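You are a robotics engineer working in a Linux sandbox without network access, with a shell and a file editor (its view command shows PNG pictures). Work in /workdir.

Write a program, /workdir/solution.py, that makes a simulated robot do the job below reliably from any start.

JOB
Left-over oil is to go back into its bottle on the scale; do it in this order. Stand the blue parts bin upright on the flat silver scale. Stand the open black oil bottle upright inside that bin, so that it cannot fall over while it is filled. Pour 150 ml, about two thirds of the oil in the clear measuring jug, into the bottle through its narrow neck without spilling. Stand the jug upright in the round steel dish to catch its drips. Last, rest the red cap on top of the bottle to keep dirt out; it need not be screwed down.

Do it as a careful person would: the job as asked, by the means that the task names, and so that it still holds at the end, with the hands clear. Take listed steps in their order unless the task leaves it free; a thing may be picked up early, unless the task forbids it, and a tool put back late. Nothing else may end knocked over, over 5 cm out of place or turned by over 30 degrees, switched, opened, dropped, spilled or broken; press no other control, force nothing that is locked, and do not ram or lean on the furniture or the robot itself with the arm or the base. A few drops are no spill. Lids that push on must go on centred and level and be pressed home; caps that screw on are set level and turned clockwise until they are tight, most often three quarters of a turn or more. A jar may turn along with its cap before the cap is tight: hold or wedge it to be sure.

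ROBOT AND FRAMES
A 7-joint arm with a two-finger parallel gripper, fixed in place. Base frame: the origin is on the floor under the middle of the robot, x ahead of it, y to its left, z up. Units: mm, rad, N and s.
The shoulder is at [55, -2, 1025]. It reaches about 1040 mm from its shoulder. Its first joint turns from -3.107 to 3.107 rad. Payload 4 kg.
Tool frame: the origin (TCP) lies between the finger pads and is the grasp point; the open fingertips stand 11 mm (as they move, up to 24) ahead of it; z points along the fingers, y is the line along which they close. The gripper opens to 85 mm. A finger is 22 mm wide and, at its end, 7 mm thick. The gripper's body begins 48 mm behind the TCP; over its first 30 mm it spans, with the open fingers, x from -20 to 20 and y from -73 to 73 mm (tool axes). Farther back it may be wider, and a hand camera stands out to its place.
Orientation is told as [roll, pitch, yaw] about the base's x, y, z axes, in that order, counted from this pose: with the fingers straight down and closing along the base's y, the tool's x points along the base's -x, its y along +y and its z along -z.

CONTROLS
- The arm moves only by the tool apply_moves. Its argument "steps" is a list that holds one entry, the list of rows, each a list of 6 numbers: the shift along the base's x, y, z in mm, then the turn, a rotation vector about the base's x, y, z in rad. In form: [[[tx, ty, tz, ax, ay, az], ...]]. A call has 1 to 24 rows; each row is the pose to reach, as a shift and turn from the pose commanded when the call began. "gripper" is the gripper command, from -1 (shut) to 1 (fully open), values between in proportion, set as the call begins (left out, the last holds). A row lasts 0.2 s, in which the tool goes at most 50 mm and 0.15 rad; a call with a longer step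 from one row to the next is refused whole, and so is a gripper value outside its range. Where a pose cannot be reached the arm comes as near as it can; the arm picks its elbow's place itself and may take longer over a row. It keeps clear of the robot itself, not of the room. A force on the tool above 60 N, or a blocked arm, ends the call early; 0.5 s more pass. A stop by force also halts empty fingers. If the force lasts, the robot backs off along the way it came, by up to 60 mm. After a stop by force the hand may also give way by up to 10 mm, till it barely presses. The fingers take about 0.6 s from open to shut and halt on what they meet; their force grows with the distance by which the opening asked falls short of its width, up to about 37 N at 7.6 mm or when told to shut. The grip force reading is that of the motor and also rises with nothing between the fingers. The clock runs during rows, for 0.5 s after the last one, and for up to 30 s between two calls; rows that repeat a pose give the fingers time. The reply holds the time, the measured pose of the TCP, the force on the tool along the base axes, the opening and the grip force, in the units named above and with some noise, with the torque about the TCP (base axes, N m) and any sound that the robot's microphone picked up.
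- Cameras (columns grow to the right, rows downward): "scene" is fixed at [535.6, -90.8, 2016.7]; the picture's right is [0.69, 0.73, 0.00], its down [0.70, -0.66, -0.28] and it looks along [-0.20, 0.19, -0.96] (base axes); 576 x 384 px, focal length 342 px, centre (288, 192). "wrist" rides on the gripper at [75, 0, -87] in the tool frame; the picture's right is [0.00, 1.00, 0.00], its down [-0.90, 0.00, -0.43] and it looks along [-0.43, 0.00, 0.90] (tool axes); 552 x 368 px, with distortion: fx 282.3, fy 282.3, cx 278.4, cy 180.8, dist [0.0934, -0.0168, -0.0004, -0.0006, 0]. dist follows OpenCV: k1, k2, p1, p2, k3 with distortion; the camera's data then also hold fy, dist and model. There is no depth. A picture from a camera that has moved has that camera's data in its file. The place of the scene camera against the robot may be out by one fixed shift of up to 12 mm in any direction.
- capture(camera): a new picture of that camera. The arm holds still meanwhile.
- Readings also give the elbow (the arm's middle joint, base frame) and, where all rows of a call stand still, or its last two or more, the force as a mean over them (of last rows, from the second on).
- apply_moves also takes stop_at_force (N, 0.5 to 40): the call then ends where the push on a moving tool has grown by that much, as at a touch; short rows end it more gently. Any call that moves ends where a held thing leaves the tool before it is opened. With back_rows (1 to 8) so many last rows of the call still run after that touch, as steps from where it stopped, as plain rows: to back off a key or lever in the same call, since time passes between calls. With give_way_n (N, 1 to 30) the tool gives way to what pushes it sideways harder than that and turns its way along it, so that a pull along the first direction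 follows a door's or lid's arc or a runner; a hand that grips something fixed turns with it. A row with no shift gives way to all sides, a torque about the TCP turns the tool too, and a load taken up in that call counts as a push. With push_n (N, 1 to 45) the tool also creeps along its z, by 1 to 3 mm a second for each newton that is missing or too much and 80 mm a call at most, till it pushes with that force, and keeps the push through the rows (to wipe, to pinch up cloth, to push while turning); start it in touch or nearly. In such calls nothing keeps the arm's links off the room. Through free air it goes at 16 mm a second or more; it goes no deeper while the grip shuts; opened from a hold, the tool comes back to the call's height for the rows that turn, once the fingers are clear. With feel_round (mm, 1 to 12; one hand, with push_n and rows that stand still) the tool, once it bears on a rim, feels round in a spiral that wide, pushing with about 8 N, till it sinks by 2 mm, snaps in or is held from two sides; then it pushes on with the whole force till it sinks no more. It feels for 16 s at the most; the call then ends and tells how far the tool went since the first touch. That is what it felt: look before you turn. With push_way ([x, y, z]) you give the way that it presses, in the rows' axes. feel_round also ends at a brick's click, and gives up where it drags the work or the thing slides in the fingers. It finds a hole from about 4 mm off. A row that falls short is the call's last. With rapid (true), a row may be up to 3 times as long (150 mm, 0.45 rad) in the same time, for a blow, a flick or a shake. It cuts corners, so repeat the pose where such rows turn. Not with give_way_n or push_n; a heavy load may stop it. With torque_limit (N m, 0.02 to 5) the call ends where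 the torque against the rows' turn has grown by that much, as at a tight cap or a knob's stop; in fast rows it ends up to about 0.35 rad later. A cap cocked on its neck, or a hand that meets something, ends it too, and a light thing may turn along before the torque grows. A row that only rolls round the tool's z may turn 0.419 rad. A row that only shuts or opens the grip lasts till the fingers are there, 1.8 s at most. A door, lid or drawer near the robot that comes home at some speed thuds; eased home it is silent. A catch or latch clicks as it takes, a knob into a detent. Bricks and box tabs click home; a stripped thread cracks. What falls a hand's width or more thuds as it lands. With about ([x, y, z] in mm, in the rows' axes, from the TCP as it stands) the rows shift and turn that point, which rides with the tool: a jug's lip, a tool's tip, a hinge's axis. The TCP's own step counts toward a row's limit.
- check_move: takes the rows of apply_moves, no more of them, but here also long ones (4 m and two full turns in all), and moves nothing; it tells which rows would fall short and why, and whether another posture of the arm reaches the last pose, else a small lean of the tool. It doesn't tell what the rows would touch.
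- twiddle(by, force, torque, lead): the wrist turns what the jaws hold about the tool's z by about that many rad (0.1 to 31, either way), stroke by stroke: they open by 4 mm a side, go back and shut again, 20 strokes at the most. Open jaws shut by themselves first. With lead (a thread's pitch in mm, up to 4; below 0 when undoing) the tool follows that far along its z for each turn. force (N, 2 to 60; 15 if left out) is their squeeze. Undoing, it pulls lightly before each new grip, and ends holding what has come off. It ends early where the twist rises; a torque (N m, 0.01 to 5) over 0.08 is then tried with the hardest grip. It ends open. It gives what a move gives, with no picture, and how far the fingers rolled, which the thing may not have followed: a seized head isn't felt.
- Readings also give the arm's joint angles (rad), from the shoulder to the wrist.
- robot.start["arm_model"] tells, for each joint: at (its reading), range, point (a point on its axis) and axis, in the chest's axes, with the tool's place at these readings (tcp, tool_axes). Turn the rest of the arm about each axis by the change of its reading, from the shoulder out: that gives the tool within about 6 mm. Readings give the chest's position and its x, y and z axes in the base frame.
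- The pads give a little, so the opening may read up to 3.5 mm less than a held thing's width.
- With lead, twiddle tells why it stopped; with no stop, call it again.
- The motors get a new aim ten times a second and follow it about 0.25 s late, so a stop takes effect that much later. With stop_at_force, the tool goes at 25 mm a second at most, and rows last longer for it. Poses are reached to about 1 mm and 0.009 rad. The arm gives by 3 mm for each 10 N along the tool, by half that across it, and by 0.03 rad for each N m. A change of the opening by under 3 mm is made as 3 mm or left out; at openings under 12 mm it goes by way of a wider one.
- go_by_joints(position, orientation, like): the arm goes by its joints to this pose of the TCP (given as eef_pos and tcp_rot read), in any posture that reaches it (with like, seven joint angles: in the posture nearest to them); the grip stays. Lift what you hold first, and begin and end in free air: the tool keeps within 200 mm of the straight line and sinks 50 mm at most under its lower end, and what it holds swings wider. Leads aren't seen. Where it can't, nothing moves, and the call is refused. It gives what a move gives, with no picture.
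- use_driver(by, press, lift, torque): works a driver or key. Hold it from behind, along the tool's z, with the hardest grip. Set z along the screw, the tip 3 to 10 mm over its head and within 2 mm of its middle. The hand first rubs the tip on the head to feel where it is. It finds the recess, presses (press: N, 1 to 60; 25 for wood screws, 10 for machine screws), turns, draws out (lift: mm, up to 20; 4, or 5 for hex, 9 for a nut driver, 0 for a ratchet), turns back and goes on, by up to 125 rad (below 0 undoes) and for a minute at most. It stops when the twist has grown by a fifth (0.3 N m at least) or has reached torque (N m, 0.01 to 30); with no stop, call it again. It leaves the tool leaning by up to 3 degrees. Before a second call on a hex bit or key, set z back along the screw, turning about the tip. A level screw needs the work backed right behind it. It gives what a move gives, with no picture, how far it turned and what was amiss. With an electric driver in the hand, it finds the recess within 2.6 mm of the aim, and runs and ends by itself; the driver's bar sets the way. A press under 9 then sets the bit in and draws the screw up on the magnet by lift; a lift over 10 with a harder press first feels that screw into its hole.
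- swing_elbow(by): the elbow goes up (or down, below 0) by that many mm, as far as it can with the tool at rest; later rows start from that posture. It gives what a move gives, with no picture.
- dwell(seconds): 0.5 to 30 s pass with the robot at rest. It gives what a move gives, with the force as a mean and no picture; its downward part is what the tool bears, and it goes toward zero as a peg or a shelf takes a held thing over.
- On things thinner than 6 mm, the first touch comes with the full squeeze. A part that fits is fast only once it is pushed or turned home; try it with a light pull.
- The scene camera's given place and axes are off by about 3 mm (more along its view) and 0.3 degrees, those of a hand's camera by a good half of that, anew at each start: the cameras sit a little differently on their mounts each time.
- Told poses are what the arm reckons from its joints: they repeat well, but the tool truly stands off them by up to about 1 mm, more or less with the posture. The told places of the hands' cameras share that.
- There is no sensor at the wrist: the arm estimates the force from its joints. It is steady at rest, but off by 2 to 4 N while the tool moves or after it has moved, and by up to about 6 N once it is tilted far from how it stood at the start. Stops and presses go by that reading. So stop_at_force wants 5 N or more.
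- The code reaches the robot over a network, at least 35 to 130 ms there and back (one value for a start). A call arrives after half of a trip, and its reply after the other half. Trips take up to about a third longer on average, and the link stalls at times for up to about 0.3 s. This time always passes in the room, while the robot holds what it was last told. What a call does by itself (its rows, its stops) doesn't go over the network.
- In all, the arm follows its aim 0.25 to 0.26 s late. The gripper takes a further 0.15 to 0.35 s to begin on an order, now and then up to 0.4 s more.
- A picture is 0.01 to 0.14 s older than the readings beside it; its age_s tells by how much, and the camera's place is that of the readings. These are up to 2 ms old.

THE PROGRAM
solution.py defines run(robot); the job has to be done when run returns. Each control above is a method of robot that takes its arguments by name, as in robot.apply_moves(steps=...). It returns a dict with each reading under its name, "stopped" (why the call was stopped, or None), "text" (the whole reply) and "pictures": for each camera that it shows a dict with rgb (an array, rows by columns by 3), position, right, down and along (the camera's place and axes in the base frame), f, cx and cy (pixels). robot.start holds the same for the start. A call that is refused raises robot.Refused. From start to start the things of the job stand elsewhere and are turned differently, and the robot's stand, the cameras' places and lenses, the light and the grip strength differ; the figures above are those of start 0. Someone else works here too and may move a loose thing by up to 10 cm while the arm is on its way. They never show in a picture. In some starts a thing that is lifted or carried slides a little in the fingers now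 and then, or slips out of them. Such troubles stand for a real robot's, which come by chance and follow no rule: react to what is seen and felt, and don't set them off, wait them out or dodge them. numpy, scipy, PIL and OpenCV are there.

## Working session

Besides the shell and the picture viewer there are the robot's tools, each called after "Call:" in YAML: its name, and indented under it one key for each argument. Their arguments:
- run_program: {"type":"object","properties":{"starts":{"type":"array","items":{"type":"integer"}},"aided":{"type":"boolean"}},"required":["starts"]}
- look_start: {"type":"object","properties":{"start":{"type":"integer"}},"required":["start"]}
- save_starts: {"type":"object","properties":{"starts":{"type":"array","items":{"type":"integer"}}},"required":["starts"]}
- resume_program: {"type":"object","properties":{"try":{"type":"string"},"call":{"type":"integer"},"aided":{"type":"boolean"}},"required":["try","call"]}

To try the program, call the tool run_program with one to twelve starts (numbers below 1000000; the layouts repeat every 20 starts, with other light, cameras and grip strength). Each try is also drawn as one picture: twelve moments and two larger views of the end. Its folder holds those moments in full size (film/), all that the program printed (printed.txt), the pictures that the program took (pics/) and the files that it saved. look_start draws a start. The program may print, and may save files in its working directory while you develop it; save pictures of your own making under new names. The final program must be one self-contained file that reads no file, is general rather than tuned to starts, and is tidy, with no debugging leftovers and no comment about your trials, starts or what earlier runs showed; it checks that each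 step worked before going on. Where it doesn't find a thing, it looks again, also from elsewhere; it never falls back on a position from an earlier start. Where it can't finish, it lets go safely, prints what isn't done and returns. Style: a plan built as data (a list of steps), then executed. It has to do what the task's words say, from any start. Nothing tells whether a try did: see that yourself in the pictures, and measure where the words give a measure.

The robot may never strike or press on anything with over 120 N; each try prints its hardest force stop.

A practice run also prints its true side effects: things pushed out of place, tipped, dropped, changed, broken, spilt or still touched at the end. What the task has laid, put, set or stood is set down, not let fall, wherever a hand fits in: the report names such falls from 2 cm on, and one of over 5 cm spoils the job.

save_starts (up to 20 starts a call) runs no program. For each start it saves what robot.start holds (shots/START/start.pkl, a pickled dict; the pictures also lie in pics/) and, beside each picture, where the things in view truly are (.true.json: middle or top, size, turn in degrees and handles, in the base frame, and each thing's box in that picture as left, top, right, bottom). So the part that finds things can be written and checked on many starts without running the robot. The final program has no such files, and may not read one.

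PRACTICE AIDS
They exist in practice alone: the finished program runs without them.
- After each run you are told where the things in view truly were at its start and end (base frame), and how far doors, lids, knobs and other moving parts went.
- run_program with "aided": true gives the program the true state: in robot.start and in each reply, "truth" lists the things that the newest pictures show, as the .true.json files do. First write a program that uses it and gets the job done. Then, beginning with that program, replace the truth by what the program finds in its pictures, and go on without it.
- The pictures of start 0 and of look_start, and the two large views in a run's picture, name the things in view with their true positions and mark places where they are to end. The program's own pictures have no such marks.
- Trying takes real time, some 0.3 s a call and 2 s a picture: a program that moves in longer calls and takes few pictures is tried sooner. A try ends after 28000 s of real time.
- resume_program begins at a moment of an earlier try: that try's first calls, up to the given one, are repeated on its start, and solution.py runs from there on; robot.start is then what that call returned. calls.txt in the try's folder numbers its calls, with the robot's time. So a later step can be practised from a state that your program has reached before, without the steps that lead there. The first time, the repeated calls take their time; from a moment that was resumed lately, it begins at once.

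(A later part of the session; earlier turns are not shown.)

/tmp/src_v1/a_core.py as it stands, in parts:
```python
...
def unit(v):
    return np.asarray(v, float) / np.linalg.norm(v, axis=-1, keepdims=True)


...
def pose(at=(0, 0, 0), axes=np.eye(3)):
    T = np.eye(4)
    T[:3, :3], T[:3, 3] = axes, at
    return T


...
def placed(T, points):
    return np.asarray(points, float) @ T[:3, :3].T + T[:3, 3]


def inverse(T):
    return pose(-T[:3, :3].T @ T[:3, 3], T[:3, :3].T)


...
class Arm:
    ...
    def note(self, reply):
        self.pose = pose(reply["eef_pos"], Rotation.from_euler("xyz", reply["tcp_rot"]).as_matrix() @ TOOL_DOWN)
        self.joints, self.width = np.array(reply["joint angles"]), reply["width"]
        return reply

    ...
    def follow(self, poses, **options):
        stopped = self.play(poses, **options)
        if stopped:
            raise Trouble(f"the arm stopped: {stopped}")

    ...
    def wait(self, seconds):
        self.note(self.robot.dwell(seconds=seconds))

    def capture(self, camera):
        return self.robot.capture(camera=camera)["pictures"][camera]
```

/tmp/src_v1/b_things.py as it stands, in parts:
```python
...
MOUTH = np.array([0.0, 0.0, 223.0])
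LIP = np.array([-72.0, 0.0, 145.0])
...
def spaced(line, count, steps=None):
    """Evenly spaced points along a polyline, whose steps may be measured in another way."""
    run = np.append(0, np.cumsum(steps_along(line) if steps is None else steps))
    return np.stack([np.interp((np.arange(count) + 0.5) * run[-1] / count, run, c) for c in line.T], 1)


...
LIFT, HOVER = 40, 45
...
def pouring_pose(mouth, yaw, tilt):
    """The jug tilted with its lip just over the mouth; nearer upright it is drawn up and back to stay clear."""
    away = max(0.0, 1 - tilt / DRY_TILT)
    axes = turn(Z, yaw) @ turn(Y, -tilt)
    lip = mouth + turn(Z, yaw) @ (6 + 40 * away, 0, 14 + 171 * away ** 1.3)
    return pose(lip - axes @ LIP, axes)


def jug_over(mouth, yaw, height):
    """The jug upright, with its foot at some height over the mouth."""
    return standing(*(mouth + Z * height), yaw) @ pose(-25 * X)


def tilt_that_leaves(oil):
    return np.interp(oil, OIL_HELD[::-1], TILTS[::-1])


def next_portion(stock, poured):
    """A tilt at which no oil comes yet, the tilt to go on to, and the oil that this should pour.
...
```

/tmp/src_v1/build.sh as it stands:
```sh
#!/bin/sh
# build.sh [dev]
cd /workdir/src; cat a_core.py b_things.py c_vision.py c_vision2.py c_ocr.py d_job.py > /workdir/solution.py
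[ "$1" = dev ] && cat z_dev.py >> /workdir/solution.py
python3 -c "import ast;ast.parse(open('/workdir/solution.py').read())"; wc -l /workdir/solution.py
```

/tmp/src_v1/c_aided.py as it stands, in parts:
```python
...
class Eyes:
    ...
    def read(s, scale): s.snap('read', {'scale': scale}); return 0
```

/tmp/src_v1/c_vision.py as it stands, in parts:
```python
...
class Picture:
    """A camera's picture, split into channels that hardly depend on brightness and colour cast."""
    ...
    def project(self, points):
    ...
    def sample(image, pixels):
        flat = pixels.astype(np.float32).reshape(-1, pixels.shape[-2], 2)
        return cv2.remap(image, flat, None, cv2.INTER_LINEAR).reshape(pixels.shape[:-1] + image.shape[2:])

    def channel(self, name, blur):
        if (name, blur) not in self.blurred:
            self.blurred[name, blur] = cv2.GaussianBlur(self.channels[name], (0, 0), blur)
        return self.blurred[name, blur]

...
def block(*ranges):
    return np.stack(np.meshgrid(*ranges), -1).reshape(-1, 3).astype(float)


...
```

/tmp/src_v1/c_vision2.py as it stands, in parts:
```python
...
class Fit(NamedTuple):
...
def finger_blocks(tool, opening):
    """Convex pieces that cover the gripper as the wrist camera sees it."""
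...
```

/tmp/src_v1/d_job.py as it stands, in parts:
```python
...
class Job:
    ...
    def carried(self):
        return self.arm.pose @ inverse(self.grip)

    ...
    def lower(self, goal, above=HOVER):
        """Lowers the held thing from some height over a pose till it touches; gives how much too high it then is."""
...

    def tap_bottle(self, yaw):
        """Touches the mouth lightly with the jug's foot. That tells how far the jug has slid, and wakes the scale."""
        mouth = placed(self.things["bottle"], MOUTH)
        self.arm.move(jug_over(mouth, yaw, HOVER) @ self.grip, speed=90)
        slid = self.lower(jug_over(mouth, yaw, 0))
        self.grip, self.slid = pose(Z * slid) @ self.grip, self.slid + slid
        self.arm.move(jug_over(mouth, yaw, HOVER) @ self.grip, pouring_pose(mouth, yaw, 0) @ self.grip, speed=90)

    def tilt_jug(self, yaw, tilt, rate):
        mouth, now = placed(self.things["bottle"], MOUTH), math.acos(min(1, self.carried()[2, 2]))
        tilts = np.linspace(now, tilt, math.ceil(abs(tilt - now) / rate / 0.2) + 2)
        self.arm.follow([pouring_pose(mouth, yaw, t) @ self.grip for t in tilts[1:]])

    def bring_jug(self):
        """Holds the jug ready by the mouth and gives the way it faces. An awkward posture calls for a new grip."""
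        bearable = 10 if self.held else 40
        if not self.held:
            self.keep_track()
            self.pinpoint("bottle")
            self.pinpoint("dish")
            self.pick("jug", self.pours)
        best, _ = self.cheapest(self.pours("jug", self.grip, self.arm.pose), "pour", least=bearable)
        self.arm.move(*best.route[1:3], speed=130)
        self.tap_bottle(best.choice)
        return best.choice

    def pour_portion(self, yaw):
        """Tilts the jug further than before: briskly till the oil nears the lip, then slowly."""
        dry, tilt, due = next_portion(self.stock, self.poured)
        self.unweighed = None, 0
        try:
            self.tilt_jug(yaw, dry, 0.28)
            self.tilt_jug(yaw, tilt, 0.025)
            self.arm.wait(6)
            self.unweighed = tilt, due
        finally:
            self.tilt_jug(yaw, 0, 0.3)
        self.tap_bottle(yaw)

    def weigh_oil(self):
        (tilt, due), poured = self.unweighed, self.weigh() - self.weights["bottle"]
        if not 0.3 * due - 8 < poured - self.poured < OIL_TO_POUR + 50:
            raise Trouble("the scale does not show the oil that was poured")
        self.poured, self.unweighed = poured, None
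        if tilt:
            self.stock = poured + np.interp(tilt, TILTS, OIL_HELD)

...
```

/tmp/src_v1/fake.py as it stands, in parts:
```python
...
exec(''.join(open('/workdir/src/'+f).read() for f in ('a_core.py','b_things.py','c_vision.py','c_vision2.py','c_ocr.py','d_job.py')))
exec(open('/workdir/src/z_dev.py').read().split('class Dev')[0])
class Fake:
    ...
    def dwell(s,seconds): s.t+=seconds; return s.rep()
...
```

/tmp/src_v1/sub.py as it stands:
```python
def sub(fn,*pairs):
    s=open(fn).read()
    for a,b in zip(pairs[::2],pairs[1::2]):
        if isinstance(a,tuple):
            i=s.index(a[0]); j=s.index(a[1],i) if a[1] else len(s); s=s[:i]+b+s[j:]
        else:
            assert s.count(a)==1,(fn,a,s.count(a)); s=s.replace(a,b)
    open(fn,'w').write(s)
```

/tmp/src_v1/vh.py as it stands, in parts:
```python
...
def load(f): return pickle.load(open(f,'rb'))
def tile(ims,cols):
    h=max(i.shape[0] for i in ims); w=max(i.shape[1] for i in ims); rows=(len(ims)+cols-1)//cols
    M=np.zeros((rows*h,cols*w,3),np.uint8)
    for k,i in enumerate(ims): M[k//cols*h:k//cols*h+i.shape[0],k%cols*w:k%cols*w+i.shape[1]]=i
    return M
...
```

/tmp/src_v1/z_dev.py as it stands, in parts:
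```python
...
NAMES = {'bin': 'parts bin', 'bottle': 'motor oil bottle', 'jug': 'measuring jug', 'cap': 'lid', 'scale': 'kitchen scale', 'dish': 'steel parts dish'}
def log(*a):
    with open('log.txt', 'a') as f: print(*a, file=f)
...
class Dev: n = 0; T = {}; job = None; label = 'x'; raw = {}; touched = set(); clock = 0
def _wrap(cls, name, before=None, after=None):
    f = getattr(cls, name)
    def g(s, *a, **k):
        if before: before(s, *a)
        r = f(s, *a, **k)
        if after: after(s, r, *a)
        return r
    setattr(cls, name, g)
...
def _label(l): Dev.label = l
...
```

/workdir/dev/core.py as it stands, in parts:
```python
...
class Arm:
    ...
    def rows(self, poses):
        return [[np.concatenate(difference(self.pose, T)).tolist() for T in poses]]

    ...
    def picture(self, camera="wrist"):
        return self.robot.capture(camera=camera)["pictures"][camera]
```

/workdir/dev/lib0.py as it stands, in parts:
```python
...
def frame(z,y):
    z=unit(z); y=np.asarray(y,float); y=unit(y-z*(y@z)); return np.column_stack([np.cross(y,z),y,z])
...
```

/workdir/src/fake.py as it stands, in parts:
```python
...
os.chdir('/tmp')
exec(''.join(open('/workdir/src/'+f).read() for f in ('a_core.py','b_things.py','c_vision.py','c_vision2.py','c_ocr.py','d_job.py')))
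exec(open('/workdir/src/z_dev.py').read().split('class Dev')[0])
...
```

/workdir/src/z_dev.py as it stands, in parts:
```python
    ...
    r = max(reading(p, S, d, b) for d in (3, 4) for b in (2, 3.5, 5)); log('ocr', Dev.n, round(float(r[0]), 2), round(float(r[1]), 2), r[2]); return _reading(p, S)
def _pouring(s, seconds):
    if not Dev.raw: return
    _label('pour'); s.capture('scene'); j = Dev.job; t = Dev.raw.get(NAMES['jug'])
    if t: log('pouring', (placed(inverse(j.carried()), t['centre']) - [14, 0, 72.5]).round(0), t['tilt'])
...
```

```bash
cd /workdir/src; export OMP_NUM_THREADS=1; cat > c_hand.py <<'E'


# ---------------------------------------------------------------- watching the jug in the hand

# Oval sections of the jug's wall and of the upper part of its handle: middle (x, z), half width, half thickness.
WALL = np.array([(0, 40, 51.5, 51.5), (0, 135, 58.2, 58.2)])
HANDLE = np.array([(58, 131.9, 11.4, 5.4), (76, 133, 11.1, 5.6), (86, 131, 10.7, 5.7), (92.9, 125, 10.3, 5.4),
                   (95.8, 116, 10, 5)])
KNUCKLE = np.array([80.0, 0.0, 133.0])


def tube_outlines(sections, eye):
    """The two outlines of a tube with oval sections, as seen from `eye`."""
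    x, z, wide, thick = spaced(sections, 25).T
    middles = np.stack([x, 0 * x, z], 1)
    across = np.cross(unit(np.gradient(middles, axis=0)), Y)
    sight = (eye - middles) @ Y / wide + 1j * ((eye - middles) * across).sum(1) / thick
    grazed = [sight / abs(sight) * np.exp(1j * side * np.arccos(1 / abs(sight))) for side in (-1, 1)]
    return [middles + np.outer(wide * g.real, Y) + (thick * g.imag)[:, None] * across for g in grazed]


def held_contours(eye):
    """The outlines of the jug's handle, the near part of its rim and the outline of its wall, as seen from `eye`."""
    angle = np.linspace(-1.2, 1.2, 25)
    rim = np.stack([58.1 * np.cos(angle), 58.1 * np.sin(angle), np.full(25, 144.5)], 1)
    wall = max(tube_outlines(WALL, eye), key=lambda line: line[0, 0])
    return np.array([*tube_outlines(HANDLE, eye), rim, wall])


def streaks(picture, blur):
    """How plainly, and which way, the picture is streaked at each pixel: as vectors of the doubled angle."""
    down, right = np.gradient(picture.channel("light", 0.9))
    parts = np.dstack([right ** 2 - down ** 2, 2 * right * down, right ** 2 + down ** 2])
    parts = cv2.GaussianBlur(parts, (0, 0), blur)
    return parts[..., :2] / (parts[..., 2:] + 0.008 ** 2) * picture.open[..., None]


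def nudges(amounts):
    """Small moves of the jug in its own frame. Each is given as a shift, and a turn about the top of the handle."""
    moves = np.tile(np.eye(4), (len(amounts), 1, 1))
    moves[:, :3, :3] = Rotation.from_rotvec(amounts[:, 3:]).as_matrix()
    moves[:, :3, 3] = amounts[:, :3] + KNUCKLE - moves[:, :3, :3] @ KNUCKLE
    return moves


def agreement(picture, field, poses):
    """For each pose of the jug, how well the streaks of the picture run along its contours."""
    contours = held_contours(placed(inverse(poses[len(poses) // 2]), picture.eye))
    pixels = picture.project(contours @ poses[:, None, :3, :3].swapaxes(2, 3) + poses[:, None, None, :3, 3])
    u, v = np.moveaxis(unit(np.gradient(pixels, axis=2)), -1, 0)
    shown = picture.sample(field, pixels.reshape(len(poses), -1, 2)).reshape(pixels.shape)
    return (shown[..., 0] * (v * v - u * u) - shown[..., 1] * 2 * u * v).mean((1, 2))


def in_hand(picture, T, spread):
    """The best fit of the jug close to the camera, as a move from pose T. `spread` is what each amount may be."""
    field, spread = streaks(picture, 1.5), np.array(spread)

    def scores(amounts):
        return agreement(picture, field, T @ nudges(amounts)) - PRIOR * ((amounts / (spread + 1e-9)) ** 2).sum(1)

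    def around(amounts, steps, counts):
        lines = [np.arange(-count, count + 1) * step for step, count in zip(steps, counts)]
        return amounts + np.stack(np.meshgrid(*lines), -1).reshape(-1, 6)

    steps = np.array([1, 1, 1, 0.025, 0.025, 0.025])
    tried = around(0, steps, spread // steps)
    found = []
    for best in tried[np.argsort(-scores(tried))[:5]]:
        for share in (0.5, 0.5, 0.25):
            near = around(best, share * steps, spread > 0)
            best = near[scores(near).argmax()]
        found.append(best)
    best = max(found, key=lambda amounts: scores(amounts[None])[0])
    return Fit(agreement(picture, field, T @ nudges(best[None]))[0], nudges(best[None])[0])
PRIOR = 0.03
E
sed -i 's/spread > 0)/np.sign(spread))/' c_hand.py
cat > x22.py <<'E'
exec(open('/workdir/src/vh.py').read()); exec(open('/workdir/src/c_hand.py').read())
np.set_printoptions(suppress=True,linewidth=200,precision=1)
def jt(d): return ([t for t in d['truth'] if t['name']=='measuring jug'] or [None])[0]
num=lambda f:int(f.split('/p')[-1].split('_')[0])
def pic(d): return Picture(d['pic'],finger_blocks(d['pose'],d['width']))
for r in sorted(glob.glob('/workdir/runs/%s'%sys.argv[1])):
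    fs=sorted(glob.glob(r+'/p*_held.pkl')+glob.glob(r+'/p*_grasp.pkl'),key=num); bias=None; rows=[]; t0=time.time(); last=None; n=0
    for f in fs:
        d=load(f); t=jt(d)
        if t is None: continue
        C=d['pose']@inverse(d['grip']); e=placed(inverse(C),t['centre'])-[14,0,72.5]; h=placed(inverse(C),t['handles'][0])-[94.6,0,80]
        if 'grasp' in f and bias is None:
            fit=in_hand(pic(d),d['scene']['jug'],(4,4,4,0,0,.03)); bias=placed(fit.pose,KNUCKLE)-KNUCKLE; print(r[-9:],'calib',round(fit.match,2),bias,np.degrees(Rotation.from_matrix(fit.pose[:3,:3]).as_rotvec())); continue
        if 'grasp' in f: break
        if bias is None:
            fit=in_hand(pic(d),C@pose(h),(4,4,4,.03,0,.03)); bias=placed(fit.pose,KNUCKLE)-KNUCKLE; print(r[-9:],'calib*',round(fit.match,2),bias)
        fit=in_hand(pic(d),C@pose(bias),(0,8,12,.055,0,.055)); D=fit.pose; n+=1
        rows.append([num(f),100*fit.match,*(placed(D,(14,0,72.5))-(14,0,72.5)-e)[1:],*(placed(D,(94.6,0,80))-(94.6,0,80)-h)[1:],*(placed(D,LIP)-LIP)[1:],e[1]+(e[1]-h[1])*86/80,e[2]])
    R=np.array(rows); print('   n',n,'t',round((time.time()-t0)/n,2),'match',R[:,1].min().round(),R[:,1].mean().round(),'err mean',R[:,2:6].mean(0),'max',abs(R[:,2:6]).max(0),'lip-true',(R[:,6]-R[:,8]).mean().round(1),(R[:,6]-R[:,8]).std().round(1),'true lip max',abs(R[:,8]).max().round(1))
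    if len(sys.argv)>2: print(R)
E
(python3 x22.py '033_*' > /tmp/a.txt &  python3 x22.py '034_*' > /tmp/b.txt; wait); cat /tmp/a.txt /tmp/b.txt
```

```text
_start109 calib* 0.57 [-0.2 -2.2  1.8]
   n 23 t 0.19 match 48.0 58.0 err mean [-2.1  2.6 -2.   2.5] max [3.9 3.8 3.8 3.9] lip-true -1.9 1.3 true lip max 7.0
_start117 calib* 0.61 [-1.5  2.2 -2. ]
   n 23 t 0.19 match 42.0 52.0 err mean [-3.   0.4 -2.8  0.4] max [5.2 1.9 5.3 1.8] lip-true -1.7 1.7 true lip max 6.9
_start143 calib* 0.55 [-2.8  0.  -2.2]
   n 23 t 0.19 match 51.0 58.0 err mean [0.4 1.3 0.1 1.5] max [2.  2.3 2.3 2.7] lip-true -0.1 1.5 true lip max 5.9
_start205 calib* 0.54 [-1.5 -0.2  3.2]
   n 22 t 0.19 match 48.0 54.0 err mean [0.4 0.8 0.1 0.6] max [2.5 2.4 2.1 2.3] lip-true 0.6 1.9 true lip max 6.2
_start206 calib* 0.59 [1.2 2.2 1.2]
   n 22 t 0.19 match 49.0 54.0 err mean [-1.2  1.1 -0.4  1. ] max [4.  2.2 3.4 2. ] lip-true -0.2 1.4 true lip max 4.5
tart73211 calib* 0.58 [ 1.5 -1.2 -0.5]
   n 22 t 0.19 match 45.0 53.0 err mean [-0.9  1.5 -1.3  1.3] max [3.4 2.6 2.9 2.7] lip-true -1.3 1.8 true lip max 7.6
_start200 calib 0.65 [-1.   1.8  1. ] [0. 0. 0.]
   n 23 t 0.18 match 54.0 57.0 err mean [-2.2  0.5 -3.1  0.4] max [4.  1.8 5.  1. ] lip-true -0.9 1.2 true lip max 4.8
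_start201 calib 0.64 [-3.   1.8  2. ] [ 0.   0.  -0.7]
   n 23 t 0.18 match 51.0 55.0 err mean [ 0.8 -1.   0.7 -0.5] max [2.9 2.2 2.5 1.8] lip-true 0.1 1.6 true lip max 2.5
_start203 calib 0.65 [-1.2  1.8  1.8] [0. 0. 0.]
   n 23 t 0.19 match 52.0 61.0 err mean [-2.1  0.8 -1.9  1.3] max [5.5 2.2 3.3 2.5] lip-true -2.1 2.0 true lip max 2.5
_start207 calib 0.65 [-1.2  1.8  0.2] [0.  0.  0.4]
   n 22 t 0.19 match 53.0 58.0 err mean [-2.1  1.4 -3.2  1.5] max [3.6 2.1 5.  2.4] lip-true -0.8 1.6 true lip max 3.8
_start208 calib 0.66 [-1.5  3.2  2.5] [0. 0. 0.]
   n 22 t 0.19 match 47.0 53.0 err mean [-3.2  0.7 -3.7  0.6] max [6.  1.7 5.1 1.6] lip-true -2.8 1.2 true lip max 2.3
```

```bash
cd /workdir/src; export OMP_NUM_THREADS=1; cat > x22.py <<'E'
exec(open('/workdir/src/vh.py').read()); exec(open('/workdir/src/c_hand.py').read())
np.set_printoptions(suppress=True,linewidth=200,precision=1)
def jt(d): return ([t for t in d['truth'] if t['name']=='measuring jug'] or [None])[0]
num=lambda f:int(f.split('/p')[-1].split('_')[0])
def pic(d): return Picture(d['pic'],finger_blocks(d['pose'],d['width']))
mode=sys.argv[2]; PRIOR=float(sys.argv[3])
for r in sorted(glob.glob('/workdir/runs/%s'%sys.argv[1])):
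    fs=sorted(glob.glob(r+'/p*_held.pkl'),key=num); bias=None; rows=[]; t0=time.time(); last=None; n=0
    for f in fs:
        d=load(f); t=jt(d)
        if t is None: continue
        C=d['pose']@inverse(d['grip']); e=placed(inverse(C),t['centre'])-[14,0,72.5]; h=placed(inverse(C),t['handles'][0])-[94.6,0,80]
        if mode=='none':
            D=in_hand(pic(d),C,(3,6,11,.03,0,.03)); m=D.match; D=D.pose; bias=np.zeros(3)
        else:
            if last is None or not np.allclose(last,d['grip']):
                fit=in_hand(pic(d),C,(3,7,3,.055,0,.055)); bias=(placed(fit.pose,KNUCKLE)-KNUCKLE)*(1,0,1); last=d['grip']
            D=in_hand(pic(d),C@pose(bias),(0,7,12,.055,0,.055)); m=D.match; D=D.pose
        n+=1
        rows.append([num(f),100*m,*(placed(D,(14,0,72.5))-(14,0,72.5)-e)[1:],*(placed(D,(94.6,0,80))-(94.6,0,80)-h)[1:],*(placed(D,LIP)-LIP)[1:],e[1]+(e[1]-h[1])*86/80,e[2]])
    R=np.array(rows); print(r[-5:],bias,'n',n,'t',round((time.time()-t0)/n,2),'match',R[:,1].min().round(),R[:,1].mean().round(),'err mean',R[:,2:6].mean(0),'max',abs(R[:,2:6]).max(0),'lip-true',(R[:,6]-R[:,8]).mean().round(1),(R[:,6]-R[:,8]).std().round(1),'true lip max',abs(R[:,8]).max().round(1))
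    if len(sys.argv)>4: print(R)
E
(python3 x22.py '03[34]_*' none 0.03 > /tmp/a.txt &  python3 x22.py '03[34]_*' tap 0.03 > /tmp/b.txt; wait); cat /tmp/a.txt; echo; cat /tmp/b.txt
```

```text
rt109 [0. 0. 0.] n 23 t 0.33 match 53.0 59.0 err mean [-2.5  3.7 -3.5  3.5] max [4.8 4.8 5.3 4.9] lip-true -1.6 1.4 true lip max 7.0
rt117 [0. 0. 0.] n 23 t 0.32 match 49.0 56.0 err mean [ 1.6 -2.6  1.1 -2.5] max [3.4 4.3 2.9 4. ] lip-true 2.6 1.9 true lip max 6.9
rt143 [0. 0. 0.] n 23 t 0.31 match 52.0 59.0 err mean [-1.  -0.2 -1.1  0. ] max [2.9 3.3 2.3 3.2] lip-true -1.0 1.6 true lip max 5.9
rt205 [0. 0. 0.] n 22 t 0.34 match 47.0 53.0 err mean [ 0.7  4.  -0.4  3.7] max [2.2 5.4 2.3 5.3] lip-true 1.9 2.1 true lip max 6.2
rt206 [0. 0. 0.] n 22 t 0.32 match 48.0 55.0 err mean [2.7 1.7 3.6 1.6] max [5.5 3.  8.3 2.5] lip-true 2.0 1.1 true lip max 4.5
73211 [0. 0. 0.] n 22 t 0.32 match 47.0 54.0 err mean [-0.7 -0.1 -2.  -0.3] max [2.6 3.4 4.  2.8] lip-true -0.1 1.7 true lip max 7.6
rt200 [0. 0. 0.] n 23 t 0.34 match 54.0 57.0 err mean [ 0.3  1.4 -1.3  1.3] max [1.8 2.3 2.9 2. ] lip-true 2.1 0.9 true lip max 4.8
rt201 [0. 0. 0.] n 23 t 0.29 match 52.0 56.0 err mean [0.9 2.2 0.3 2.7] max [1.9 3.6 1.9 4.2] lip-true 1.8 0.9 true lip max 2.5
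rt203 [0. 0. 0.] n 23 t 0.3 match 52.0 61.0 err mean [-0.5  3.  -0.9  3.4] max [2.1 4.  1.9 4.2] lip-true 0.1 1.3 true lip max 2.5
rt207 [0. 0. 0.] n 22 t 0.31 match 54.0 58.0 err mean [-0.7  2.1 -2.2  2.2] max [2.  2.8 3.2 2.9] lip-true 1.2 1.2 true lip max 3.8
rt208 [0. 0. 0.] n 22 t 0.32 match 47.0 52.0 err mean [ 0.3  3.4 -0.9  3.3] max [1.9 4.2 2.  3.9] lip-true 1.4 0.9 true lip max 2.3

rt109 [-2.8 -0.   2.2] n 23 t 0.19 match 53.0 60.0 err mean [-1.2  0.4 -1.8  0.3] max [3.9 1.7 3.4 1.5] lip-true -1.9 1.4 true lip max 7.0
rt117 [-2.5  0.  -1.2] n 23 t 0.19 match 49.0 56.0 err mean [ 0.7 -0.4  0.5 -0.3] max [2.4 1.8 2.3 1.6] lip-true 1.8 1.5 true lip max 6.9
rt143 [-1.5  0.   0. ] n 23 t 0.19 match 52.0 60.0 err mean [-0.8  0.3 -0.8  0.5] max [3.2 2.  2.2 2.1] lip-true -1.2 1.6 true lip max 5.9
rt205 [-1.5  0.   3.8] n 22 t 0.2 match 48.0 54.0 err mean [0.3 2.1 0.  1.8] max [2.9 4.2 1.9 4.1] lip-true 0.5 2.1 true lip max 6.2
rt206 [ 1.2 -0.  -3.2] n 22 t 0.2 match 49.0 55.0 err mean [1.5 3.3 2.2 3.3] max [2.8 6.8 5.5 6.4] lip-true 2.2 1.6 true lip max 4.5
73211 [ 0.8 -0.  -4.2] n 22 t 0.2 match 45.0 54.0 err mean [-0.7  2.2 -1.4  2. ] max [3.7 5.7 3.  5.2] lip-true -1.6 1.9 true lip max 7.6
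rt200 [-1.2  0.   1.2] n 23 t 0.19 match 54.0 57.0 err mean [ 0.3  0.1 -0.8  0.1] max [1.9 1.6 3.  1.2] lip-true 1.5 1.1 true lip max 4.8
rt201 [-1.5  0.   2. ] n 23 t 0.19 match 50.0 55.0 err mean [0.4 0.3 0.2 0.8] max [3.1 1.4 2.6 1.6] lip-true 1.3 1.1 true lip max 2.5
rt203 [-1.2  0.   1.5] n 23 t 0.19 match 52.0 61.0 err mean [-0.3  1.2  0.2  1.7] max [3.8 2.5 2.2 2.7] lip-true -0.7 1.7 true lip max 2.5
rt207 [-0.5  0.   1.8] n 22 t 0.2 match 53.0 57.0 err mean [-1.9  0.5 -2.7  0.6] max [3.4 1.1 4.  1.4] lip-true -0.1 1.5 true lip max 3.8
rt208 [-1.5  0.   2.5] n 22 t 0.19 match 46.0 53.0 err mean [-0.1  0.9 -0.7  0.7] max [3.  1.8 2.2 1.6] lip-true 0.3 1.0 true lip max 2.3
```

```bash
cd /workdir/src; export OMP_NUM_THREADS=1; python3 - <<'E'
from sub import sub
sub('c_hand.py',
('def streaks(picture, blur):', 'def nudges'), '''def streaks(picture):
    """How plainly, and which way, the picture is streaked at each pixel: as vectors of the doubled angle."""
    down, right = np.gradient(picture.channel("light", 0.9))
    parts = np.dstack([right ** 2 - down ** 2, 2 * right * down, right ** 2 + down ** 2])
    parts = cv2.GaussianBlur(parts, (0, 0), 1.5)
    return parts[..., :2] / (parts[..., 2:] + 0.008 ** 2) * picture.open[..., None]


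''',
('def in_hand(', None), '''def lattice(steps, counts):
    return block(*(np.arange(-count, count + 1) * step for step, count in zip(steps, counts)))


def held_fit(picture, T, spread):
    """The best fit of the jug in the hand, as a move from pose T; `spread` is how large each amount of it may be."""
    field, steps = streaks(picture), np.array([1, 1, 1, 0.025, 0.025, 0.025])

    def ranked(amounts):
        unlikely = 0.03 * ((amounts / np.add(spread, 1e-9)) ** 2).sum(1)
        return amounts[np.argsort(unlikely - agreement(picture, field, T @ nudges(amounts)))]

    found = ranked(lattice(steps, spread // steps))[:5]
    for share in (0.5, 0.5, 0.25):
        found = np.array([ranked(amounts + lattice(share * steps, np.sign(spread)))[0] for amounts in found])
    move = nudges(ranked(found)[:1])
    return Fit(agreement(picture, field, T @ move)[0], move[0])


class LipWatch:
    """Follows the lip of the held jug with the wrist camera, for the jug may slide or turn between the fingers."""

    def __init__(self, arm, grip):
        """The grip has just been checked by touch: what seems amiss along x and z is the camera's own offset."""
        self.arm, self.grip = arm, grip
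        self.offset = self.drift = np.zeros(3)
        self.offset = self.shift_of(KNUCKLE, 0, (3, 7, 3, 0.055, 0, 0.055)) * (1, 0, 1)

    def shift_of(self, point, sunk, spread):
        """How far a point of the jug seems to be from its place; as last seen if the picture is not plain."""
        picture = Picture(self.arm.capture("wrist"), finger_blocks(self.arm.pose, self.arm.width))
        fit = held_fit(picture, self.arm.pose @ inverse(self.grip) @ pose(self.offset - sunk * Z), spread)
        return placed(fit.pose, point) - point - sunk * Z if fit.match > 0.38 else self.drift

    def look(self):
        self.drift = self.shift_of(LIP, 6, (0, 7, 13, 0.055, 0, 0.055)) * (0, 1, 1)
''')
sub('c_vision.py','''    return np.stack(np.meshgrid(*ranges), -1).reshape(-1, 3).astype(float)''','''    return np.stack(np.meshgrid(*ranges), -1).reshape(-1, len(ranges)).astype(float)''')
sub('b_things.py','(6 + 40 * away, 0,','(3 + 43 * away, 0,')
sub('d_job.py',
('    def tap_bottle','    def bring_jug'), '''    def tap_bottle(self, yaw):
        """Touches the mouth lightly with the jug's foot. That tells how far the jug has slid, and wakes the scale."""
        mouth = placed(self.things["bottle"], MOUTH)
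        self.arm.move(jug_over(mouth, yaw, HOVER) @ self.grip, speed=90)
        slid = self.lower(jug_over(mouth, yaw, 0))
        self.grip, self.slid = pose(Z * slid) @ self.grip, self.slid + slid
        self.arm.move(jug_over(mouth, yaw, HOVER) @ self.grip, speed=90)

    def tilt_jug(self, yaw, tilts, drifts):
        """Takes the jug through tilts, one a row, and makes up for how far its lip has drifted."""
        mouth = placed(self.things["bottle"], MOUTH)
        self.arm.follow([pouring_pose(mouth, yaw, tilt) @ pose(-drift) @ self.grip
                         for tilt, drift in zip(tilts, np.linspace(*drifts, len(tilts) + 1)[1:])])

''',
('    def pour_portion','    def weigh_oil'), '''    def pour_portion(self, yaw):
        """Tilts the jug further than before: briskly till the oil nears the lip, then slowly and with an eye on it."""
        dry, tilt, due = next_portion(self.stock, self.poured)
        lip, slow = LipWatch(self.arm, self.grip), np.append(ramp(dry, tilt, 0.04), [tilt] * 15)
        self.arm.move(pouring_pose(placed(self.things["bottle"], MOUTH), yaw, 0) @ self.grip, speed=90)
        self.unweighed = None, 0
        try:
            self.tilt_jug(yaw, ramp(0, dry, 0.28), (lip.drift, lip.drift))
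            for tilts in np.array_split(slow, len(slow) // 5):
                before = lip.drift
                lip.look()
                self.tilt_jug(yaw, tilts, (before, lip.drift))
            self.unweighed = tilt, due
        finally:
            self.tilt_jug(yaw, ramp(math.acos(min(1, self.carried()[2, 2])), 0, 0.3), (lip.drift, lip.drift))
        self.tap_bottle(yaw)
        self.arm.move(pouring_pose(placed(self.things["bottle"], MOUTH), yaw, 0) @ self.grip, speed=90)

''')
E
sed -n '/def pours/,/return options/p' d_job.py >/dev/null; grep -n "wait(" *.py | grep -v final
```

```text
a_core.py:285:    def wait(self, seconds):
```

```bash
cd /workdir/src; export OMP_NUM_THREADS=1; python3 - <<'E'
from sub import sub
sub('d_job.py',
'''        self.tap_bottle(yaw)
        self.arm.move(pouring_pose(placed(self.things["bottle"], MOUTH), yaw, 0) @ self.grip, speed=90)
''','''        self.tap_bottle(yaw)
''',
('    def tilt_jug','    def bring_jug'), '''    def tilt_jug(self, yaw, tilts, drift, new_drift):
        """Takes the jug through tilts, one a row, and makes up for how far its lip has drifted."""
        mouth, drifts = placed(self.things["bottle"], MOUTH), np.linspace(drift, new_drift, len(tilts) + 1)[1:]
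        self.arm.follow([pouring_pose(mouth, yaw, t) @ pose(-by) @ self.grip for t, by in zip(tilts, drifts)])

''',
'''            self.tilt_jug(yaw, ramp(0, dry, 0.28), (lip.drift, lip.drift))
            for tilts in np.array_split(slow, len(slow) // 5):
                before = lip.drift
                lip.look()
                self.tilt_jug(yaw, tilts, (before, lip.drift))
''','''            self.tilt_jug(yaw, ramp(0, dry, 0.28), lip.drift, lip.drift)
            for tilts in np.array_split(slow, len(slow) // 5):
                self.tilt_jug(yaw, tilts, *lip.look())
''', '0, 0.3), (lip.drift, lip.drift))','0, 0.3), lip.drift, lip.drift)')
sub('c_hand.py',('    def look(self):',None),'''    def look(self):
        """Gives the lip's drift as it was and as it is now."""
        before, self.drift = self.drift, self.shift_of(LIP, 6, (0, 7, 13, 0.055, 0, 0.055)) * (0, 1, 1)
        return before, self.drift
''')
sub('a_core.py','''    def wait(self, seconds):
        self.note(self.robot.dwell(seconds=seconds))

''','')
sub('b_things.py','''def tilt_that_leaves''','''def ramp(start, end, rate):
    """Tilts, one a row, that lead from one to another at a rate in rad/s."""
    return np.linspace(start, end, math.ceil(abs(end - start) / rate / 0.2) + 2)[1:]


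def tilt_that_leaves''')
sub('z_dev.py',('def _pouring',None),'''_held_fit = held_fit
def held_fit(*a): r = _held_fit(*a); Dev.hm = r.match; return r
def _lip(s, r):
    j = Dev.job; t = Dev.raw.get(NAMES['jug'])
    if t:
        C = inverse(j.carried()); e = placed(C, t['centre']) - [14, 0, 72.5]; h = placed(C, t['handles'][0]) - [94.6, 0, 80]
        true = np.array([e[1] + (e[1] - h[1]) * 86 / 80, e[2]]); log('lip', Dev.n, round(float(Dev.hm), 2), s.drift[1:].round(0), true.round(0), t['tilt'])
        Dev.lips.append([Dev.hm, *(s.drift[1:] - true), *true, *(r[0][1:] - true)])
Dev.lips = []
def _portion(s, r, yaw):
    L = np.array(Dev.lips); Dev.lips = []
    if len(L): log('pouring', 'm', L[:, 0].min().round(2), 'err', np.abs(L[:, 1:3]).max(0).round(), 'true', np.abs(L[:, 3:5]).max(0).round(), 'lag', np.abs(L[1:, 5:]).max(0).round())
_wrap(LipWatch, 'look', after=_lip); _wrap(LipWatch, '__init__', lambda s, *a: _label('held')); _wrap(Job, 'pour_portion', after=_portion)
''')
E
sed -i 's/c_ocr.py d_job.py/c_hand.py c_ocr.py d_job.py/' build.sh; ./build.sh dev; cat fake.py | head -60
```

```text
1635 /workdir/solution.py
# kinematic stand-in for the robot, to try the planner offline
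import contextlib, io, sys, pickle, json, time, math, numpy as np, os
os.chdir('/tmp')
exec(''.join(open('/workdir/src/'+f).read() for f in ('a_core.py','b_things.py','c_vision.py','c_vision2.py','c_ocr.py','d_job.py')))
exec(open('/workdir/src/z_dev.py').read().split('class Dev')[0])
class Fake:
    class Refused(Exception): pass
    def __init__(s,n,move=None):
        s.start=pickle.load(open(f'/workdir/shots/{n}/start.pkl','rb')); s.T=true_poses(json.load(open(f'/workdir/shots/{n}/pics/000_scene.true.json'))['things'])
        if move: move(s.T)
        s.K=Kinematics(s.start); s.q=np.array([s.start['joint angles']]); s.w=85; s.t=0; s.worst=0; s.room=1e3; s.swing=0
    def cur(s): at,R,_,_=s.K.forward(s.q); return pose(at[0],R[0])
    def rep(s,stopped=None):
        T=s.cur(); return {'eef_pos':T[:3,3].tolist(),'tcp_rot':Rotation.from_matrix(T[:3,:3]@TOOL_DOWN).as_euler('xyz').tolist(),'joint angles':s.q[0].tolist(),'width':s.w,'stopped':stopped}
    def apply_moves(s,steps,gripper=None,stop_at_force=None):
        A=s.cur(); s.t+=.5+.2*len(steps[0]); prev=np.zeros(6); assert len(steps[0])<=24
        if gripper is not None: s.w=(gripper+1)*42.5
        for r in steps[0]:
            r=np.array(r); assert np.linalg.norm((r-prev)[:3])<=50 and np.linalg.norm(Rotation.from_matrix(turn(r[3:],1)@turn(prev[3:],1).T).as_rotvec())<=.15,(r,prev); prev=r
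            s.q,c=s.K.track(s.q,pose(A[:3,3]+r[:3],turn(r[3:],1)@A[:3,:3])[None],4); s.worst=max(s.worst,c[0])
            if stop_at_force==6 and r[2]<-44: return s.rep('touch')
        return s.rep()
    def go_by_joints(s,position,orientation,like):
        q=s.q+np.linspace(0,1,30)[:,None]*(np.array(like)-s.q); at,R,pts,_=s.K.forward(q); b=hand_balls(s.w)
        P=np.einsum('pij,bj->pbi',R,b[:,:3])+at[:,None]; s.room=min(s.room,(gap(P,{k:v for k,v in J[0].things.items()})-b[:,3]).min()); s.swing+=np.abs(q[-1]-q[0]).max(); dip=min(at[0,2],at[-1,2])-at[:,2].min(); off=np.linalg.norm(np.cross(at-at[0],unit(at[-1]-at[0]+1e-6)),axis=1).max()
        if dip>50: L.append((f'JUMP dip{dip:.0f} off{off:.0f} dq{np.abs(q[-1]-q[0]).max():.1f}',5,0))
        s.q=np.array([like]); s.t+=7; return s.rep()
    def dwell(s,seconds): s.t+=seconds; return s.rep()
J=[None]; L=[]
Job.holding=lambda s:True
Job.wrist_picture=Job.scene_picture=lambda s:None
def _sv(s,_): J[0]=s; s.things.update(s.arm.robot.T); s.homes=dict(s.things)
Job.survey=_sv; Job.check_place=lambda s,n:None; Job.keep_track=lambda s:[]
PLAN[0]=PLAN[0]._replace(do=_sv)
best_stance=lambda p,n,near,l: Fit(1,near)
grams_shown=lambda p,S: 342 if not J[0].weights else 881+(0 if not J[0].unweighed else round(195-np.interp(J[0].unweighed[0],TILTS,OIL_HELD)))
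_ch=Job.cheapest
def ch(s,options,what,any_posture=False,least=40):
    b,p=_ch(s,options,what,any_posture,least)
    if 0: T=b.route[-1]; e=placed(inverse(s.things['scale']),placed(T,CAMERA_AT))-DISPLAY; L.append((f'EYE{e.round()} up{(T@inverse(s.grip))[2,:3].round(1)}',9,0))
    L.append((what,round(b.cost,1),round(s.arm.model.rate([b.route],s.arm.joints,any_posture)[0][0],1))); return b,p
Job.cheapest=ch
if __name__=='__main__':
  for n in map(int,sys.argv[1:]):
    L.clear(); f=Fake(n); t=time.time(); 
    with contextlib.redirect_stdout(io.StringIO()) as o: run(f)
    if 'All steps' not in o.getvalue() or 'Could' in o.getvalue(): print(o.getvalue())
    print(n,'sim',round(f.t),'cpu',round(time.time()-t),'worst',round(f.worst,1),'room',round(f.room),'swing',round(f.swing),' '.join(f"{a[0].replace('the ','').replace('look at ','L.')}:{a[1]}+{a[2]}" for a in L if a[1]+a[2]>4),flush=True)
```

Call:
run_program:
  starts: [73211,205,109,117,143,206]
  aided: true

```text
start 73211: the program ran to its end; ended at 685 s after 322 calls; force stops 0; side effects: none; picture: runs/035_start73211/film.png
truly, at the start (base frame, mm): parts bin middle [283.0, 453.0, 922.0], turned -45.0 degrees; kitchen scale pan top [451.0, 324.0, 878.0], turned -45.0 degrees; motor oil bottle middle [537.0, 141.0, 971.0], turned -45.0 degrees; tub top [283.0, 453.0, 864.0], turned -45.0 degrees; measuring jug middle [703.0, 46.0, 932.0], turned -45.0 degrees; dish top [827.0, -106.0, 874.0], turned -45.0 degrees; lid middle [658.0, 233.0, 871.0], turned -45.0 degrees; kitchen scale tare button middle [416.0, 211.0, 879.0], slid to -0.0 (shut 0.0, open 2.0); kitchen scale middle [438.0, 311.0, 869.0], turned -45.0 degrees
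truly, at the end (base frame, mm): parts bin middle [452.0, 340.0, 940.0], turned -135.0 degrees; motor oil bottle middle [451.0, 341.0, 993.0], turned -45.0 degrees; measuring jug middle [823.0, -116.0, 946.0], turned -82.0 degrees; dish top [827.0, -106.0, 874.0], turned -45.0 degrees; lid middle [452.0, 341.0, 1100.0], turned -46.0 degrees; kitchen scale middle [438.0, 311.0, 869.0], turned -45.0 degrees; kitchen scale tare button middle [416.0, 211.0, 879.0], slid to -0.0 (shut 0.0, open 2.0); worn shaft seal middle [658.0, 564.0, 912.0], turned -45.0 degrees
truly, parts that move: kitchen scale tare button slides from 0 (shut) to 2 (open) mm: -0 at the start, -0 to -0 on the way, -0 at the end; shaft seal box lid turns from 0 (shut) to 150 (open) degrees: -0 at the start, -0 to -0 on the way, -0 at the end; bearing box lid turns from 0 (shut) to 150 (open) degrees: -0 at the start, -0 to -0 on the way, -0 at the end; repair kit box lid turns from 0 (shut) to 150 (open) degrees: -0 at the start, -0 to -0 on the way, -0 at the end; front puller jaw turns from -6 (shut) to 28 (open) degrees: -0.3 at the start, -0.3 to -0.3 on the way, -0.3 at the end; puller spindle slides from -60 (shut) to 2 (open) mm: 0 at the start, 0 to 0 on the way, 0 at the end; rear puller jaw turns from -6 (shut) to 28 (open) degrees: -0 at the start, -0 to -0 on the way, -0 at the end; puller screw turns from -14400 (shut) to 480 (open) degrees: -0 at the start, -0 to -0 on the way, -0 at the end
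Poured 152 ml by the scale.
All steps are done.

start 205: the program ran to its end; ended at 558 s after 261 calls; force stops 0; side effects: none; picture: runs/035_start205/film.png
truly, at the start (base frame, mm): parts bin middle [177.0, 559.0, 922.0], turned -45.0 degrees; kitchen scale pan top [345.0, 430.0, 878.0], turned -45.0 degrees; motor oil bottle middle [431.0, 247.0, 971.0], turned -45.0 degrees; tub top [177.0, 559.0, 864.0], turned -45.0 degrees; measuring jug middle [597.0, 152.0, 932.0], turned -45.0 degrees; dish top [721.0, 0.0, 874.0], turned -45.0 degrees; lid middle [552.0, 339.0, 871.0], turned -45.0 degrees; kitchen scale tare button middle [310.0, 317.0, 879.0], slid to -0.0 (shut 0.0, open 2.0); steel parts dish middle [721.0, 0.0, 881.0], turned -45.0 degrees
truly, at the end (base frame, mm): parts bin middle [346.0, 445.0, 940.0], turned -135.0 degrees; motor oil bottle middle [348.0, 446.0, 993.0], turned -46.0 degrees; measuring jug middle [727.0, -9.0, 946.0], turned -61.0 degrees; dish top [721.0, 0.0, 874.0], turned -45.0 degrees; lid middle [348.0, 446.0, 1100.0], turned -46.0 degrees; kitchen scale middle [332.0, 417.0, 869.0], turned -45.0 degrees; kitchen scale tare button middle [310.0, 317.0, 879.0], slid to -0.0 (shut 0.0, open 2.0)
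truly, parts that move: kitchen scale tare button slides from 0 (shut) to 2 (open) mm: -0 at the start, -0 to -0 on the way, -0 at the end; upper puller jaw turns from -6 (shut) to 28 (open) degrees: 21 at the start, 21 to 21 on the way, 21 at the end; front puller jaw turns from -6 (shut) to 28 (open) degrees: -0.3 at the start, -0.3 to -0.3 on the way, -0.3 at the end; puller spindle slides from -60 (shut) to 2 (open) mm: 0 at the start, 0 to 0 on the way, 0 at the end; puller screw turns from -14400 (shut) to 480 (open) degrees: -0 at the start, -0 to -0 on the way, -0 at the end; repair kit box lid turns from 0 (shut) to 150 (open) degrees: -0 at the start, -0 to -0 on the way, -0 at the end; rear puller jaw turns from -6 (shut) to 28 (open) degrees: -0 at the start, -0 to -0 on the way, -0 at the end
Poured 152 ml by the scale.
All steps are done.

start 109: the program ran to its end; ended at 565 s after 259 calls; force stops 0; side effects: none; picture: runs/035_start109/film.png
truly, at the start (base frame, mm): parts bin middle [106.0, 417.0, 922.0], turned -45.0 degrees; kitchen scale pan top [274.0, 288.0, 878.0], turned -45.0 degrees; motor oil bottle middle [361.0, 106.0, 971.0], turned -45.0 degrees; tub top [106.0, 417.0, 864.0], turned -45.0 degrees; measuring jug middle [527.0, 11.0, 932.0], turned -45.0 degrees; dish top [651.0, -141.0, 874.0], turned -45.0 degrees; lid middle [481.0, 198.0, 871.0], turned -45.0 degrees; kitchen scale tare button middle [240.0, 176.0, 879.0], slid to -0.0 (shut 0.0, open 2.0); steel parts dish middle [651.0, -141.0, 881.0], turned -45.0 degrees; kitchen scale middle [262.0, 276.0, 869.0], turned -45.0 degrees
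truly, at the end (base frame, mm): parts bin middle [277.0, 304.0, 940.0], turned -135.0 degrees; motor oil bottle middle [282.0, 304.0, 993.0], turned -45.0 degrees; measuring jug middle [656.0, -154.0, 946.0], turned -79.0 degrees; dish top [651.0, -141.0, 874.0], turned -45.0 degrees; lid middle [283.0, 304.0, 1100.0], turned -42.0 degrees; kitchen scale middle [262.0, 276.0, 869.0], turned -45.0 degrees; kitchen scale tare button middle [240.0, 176.0, 879.0], slid to -0.0 (shut 0.0, open 2.0); worn shaft seal middle [481.0, 529.0, 912.0], turned -45.0 degrees; shaft seal box lid middle [590.0, 520.0, 992.0], turned to -0.0 degrees (shut 0.0, open 150.0); pump impeller middle [481.0, 529.0, 904.0], turned -45.0 degrees
truly, parts that move: kitchen scale tare button slides from 0 (shut) to 2 (open) mm: -0 at the start, -0 to -0 on the way, -0 at the end; shaft seal box lid turns from 0 (shut) to 150 (open) degrees: -0 at the start, -0 to -0 on the way, -0 at the end; bearing box lid turns from 0 (shut) to 150 (open) degrees: -0 at the start, -0 to -0 on the way, -0 at the end; repair kit box lid turns from 0 (shut) to 150 (open) degrees: -0 at the start, -0 to -0 on the way, -0 at the end; upper puller jaw turns from -6 (shut) to 28 (open) degrees: 21 at the start, 21 to 21 on the way, 21 at the end; front puller jaw turns from -6 (shut) to 28 (open) degrees: -0.3 at the start, -0.3 to -0.3 on the way, -0.3 at the end; puller spindle slides from -60 (shut) to 2 (open) mm: 0 at the start, 0 to 0 on the way, 0 at the end; puller screw turns from -14400 (shut) to 480 (open) degrees: -0 at the start, -0 to -0 on the way, -0 at the end
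Poured 155 ml by the scale.
All steps are done.

start 117: the program ran to its end; ended at 710 s after 329 calls; force stops 0; side effects: none; picture: runs/035_start117/film.png
truly, at the start (base frame, mm): parts bin middle [570.0, 170.0, 922.0], turned -90.0 degrees; kitchen scale pan top [598.0, -40.0, 878.0], turned -90.0 degrees; motor oil bottle middle [530.0, -230.0, 971.0], turned -90.0 degrees; tub top [570.0, 170.0, 864.0], turned -90.0 degrees; measuring jug middle [580.0, -415.0, 932.0], turned -90.0 degrees; dish top [560.0, -610.0, 874.0], turned -90.0 degrees; lid middle [680.0, -250.0, 871.0], turned -90.0 degrees; kitchen scale middle [580.0, -40.0, 869.0], turned -90.0 degrees; kitchen scale tare button middle [494.0, -95.0, 879.0], slid to -0.0 (shut 0.0, open 2.0); long nut driver middle [675.0, 326.0, 871.0], turned -90.0 degrees
truly, at the end (base frame, mm): parts bin middle [611.0, -30.0, 940.0], turned -180.0 degrees; motor oil bottle middle [611.0, -30.0, 993.0], turned -91.0 degrees; measuring jug middle [555.0, -619.0, 946.0], turned -119.0 degrees; dish top [560.0, -610.0, 874.0], turned -90.0 degrees; lid middle [611.0, -30.0, 1100.0], turned -91.0 degrees; kitchen scale middle [580.0, -40.0, 869.0], turned -90.0 degrees; kitchen scale tare button middle [494.0, -95.0, 879.0], slid to -0.0 (shut 0.0, open 2.0)
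truly, parts that move: kitchen scale tare button slides from 0 (shut) to 2 (open) mm: -0 at the start, -0 to -0 on the way, -0 at the end; repair kit box lid turns from 0 (shut) to 150 (open) degrees: -0 at the start, -0 to -0 on the way, -0 at the end; bearing box lid turns from 0 (shut) to 150 (open) degrees: -0 at the start, -0 to -0 on the way, -0 at the end; upper puller jaw turns from -6 (shut) to 28 (open) degrees: 21 at the start, 21 to 21 on the way, 21 at the end; front puller jaw turns from -6 (shut) to 28 (open) degrees: -0.3 at the start, -0.3 to -0.3 on the way, -0.3 at the end; puller spindle slides from -60 (shut) to 2 (open) mm: 0 at the start, 0 to 0 on the way, 0 at the end; puller screw turns from -14400 (shut) to 480 (open) degrees: -0 at the start, -0 to -0 on the way, -0 at the end; shaft seal box lid turns from 0 (shut) to 150 (open) degrees: -0 at the start, -0 to -0 on the way, -0 at the end
Poured 152 ml by the scale.
All steps are done.

start 143: the program ran to its end; ended at 556 s after 259 calls; force stops 0; side effects: none; picture: runs/035_start143/film.png
truly, at the start (base frame, mm): parts bin middle [106.0, 417.0, 922.0], turned -45.0 degrees; kitchen scale pan top [274.0, 288.0, 878.0], turned -45.0 degrees; motor oil bottle middle [361.0, 106.0, 971.0], turned -45.0 degrees; measuring jug middle [527.0, 11.0, 932.0], turned -45.0 degrees; dish top [651.0, -141.0, 874.0], turned -45.0 degrees; lid middle [481.0, 198.0, 871.0], turned -45.0 degrees; steel parts dish middle [651.0, -141.0, 881.0], turned -45.0 degrees; kitchen scale middle [262.0, 276.0, 869.0], turned -45.0 degrees
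truly, at the end (base frame, mm): parts bin middle [276.0, 304.0, 940.0], turned -135.0 degrees; motor oil bottle middle [277.0, 303.0, 993.0], turned -45.0 degrees; measuring jug middle [652.0, -152.0, 946.0], turned -80.0 degrees; dish top [651.0, -141.0, 874.0], turned -45.0 degrees; lid middle [277.0, 303.0, 1100.0], turned -45.0 degrees; kitchen scale middle [262.0, 276.0, 869.0], turned -45.0 degrees; kitchen scale tare button middle [240.0, 176.0, 879.0], slid to -0.0 (shut 0.0, open 2.0); worn shaft seal middle [481.0, 529.0, 912.0], turned -45.0 degrees
truly, parts that move: shaft seal box lid turns from 0 (shut) to 150 (open) degrees: -0 at the start, -0 to -0 on the way, -0 at the end; bearing box lid turns from 0 (shut) to 150 (open) degrees: -0 at the start, -0 to -0 on the way, -0 at the end; repair kit box lid turns from 0 (shut) to 150 (open) degrees: -0 at the start, -0 to -0 on the way, -0 at the end; kitchen scale tare button slides from 0 (shut) to 2 (open) mm: -0 at the start, -0 to -0 on the way, -0 at the end; upper puller jaw turns from -6 (shut) to 28 (open) degrees: 21 at the start, 21 to 21 on the way, 21 at the end; front puller jaw turns from -6 (shut) to 28 (open) degrees: -0.3 at the start, -0.3 to -0.3 on the way, -0.3 at the end; puller spindle slides from -60 (shut) to 2 (open) mm: 0 at the start, 0 to 0 on the way, 0 at the end; rear puller jaw turns from -6 (shut) to 28 (open) degrees: -0 at the start, -0 to -0 on the way, -0 at the end
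Poured 152 ml by the scale.
All steps are done.

start 206: the program ran to its end; ended at 545 s after 267 calls; force stops 0; side effects: none; picture: runs/035_start206/film.png
truly, at the start (base frame, mm): parts bin middle [212.0, 453.0, 922.0], turned -45.0 degrees; kitchen scale pan top [380.0, 324.0, 878.0], turned -45.0 degrees; motor oil bottle middle [467.0, 141.0, 971.0], turned -45.0 degrees; tub top [212.0, 453.0, 864.0], turned -45.0 degrees; measuring jug middle [633.0, 46.0, 932.0], turned -45.0 degrees; dish top [757.0, -106.0, 874.0], turned -45.0 degrees; lid middle [587.0, 233.0, 871.0], turned -45.0 degrees; kitchen scale tare button middle [346.0, 211.0, 879.0], slid to -0.0 (shut 0.0, open 2.0); kitchen scale middle [368.0, 311.0, 869.0], turned -45.0 degrees
truly, at the end (base frame, mm): parts bin middle [381.0, 338.0, 940.0], turned -135.0 degrees; motor oil bottle middle [380.0, 337.0, 993.0], turned -46.0 degrees; measuring jug middle [763.0, -117.0, 946.0], turned -61.0 degrees; dish top [757.0, -106.0, 874.0], turned -45.0 degrees; lid middle [380.0, 337.0, 1100.0], turned -45.0 degrees; kitchen scale middle [368.0, 311.0, 869.0], turned -45.0 degrees; kitchen scale tare button middle [346.0, 211.0, 879.0], slid to -0.0 (shut 0.0, open 2.0); worn shaft seal middle [587.0, 564.0, 912.0], turned -45.0 degrees
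truly, parts that move: kitchen scale tare button slides from 0 (shut) to 2 (open) mm: -0 at the start, -0 to -0 on the way, -0 at the end; shaft seal box lid turns from 0 (shut) to 150 (open) degrees: -0 at the start, -0 to -0 on the way, -0 at the end; bearing box lid turns from 0 (shut) to 150 (open) degrees: -0 at the start, -0 to -0 on the way, -0 at the end; repair kit box lid turns from 0 (shut) to 150 (open) degrees: -0 at the start, -0 to -0 on the way, -0 at the end; upper puller jaw turns from -6 (shut) to 28 (open) degrees: 21 at the start, 21 to 21 on the way, 21 at the end; front puller jaw turns from -6 (shut) to 28 (open) degrees: -0.3 at the start, -0.3 to -0.3 on the way, -0.3 at the end; puller spindle slides from -60 (shut) to 2 (open) mm: 0 at the start, 0 to 0 on the way, 0 at the end; puller screw turns from -14400 (shut) to 480 (open) degrees: -0 at the start, -0 to -0 on the way, -0 at the end
Poured 153 ml by the scale.
All steps are done.
```

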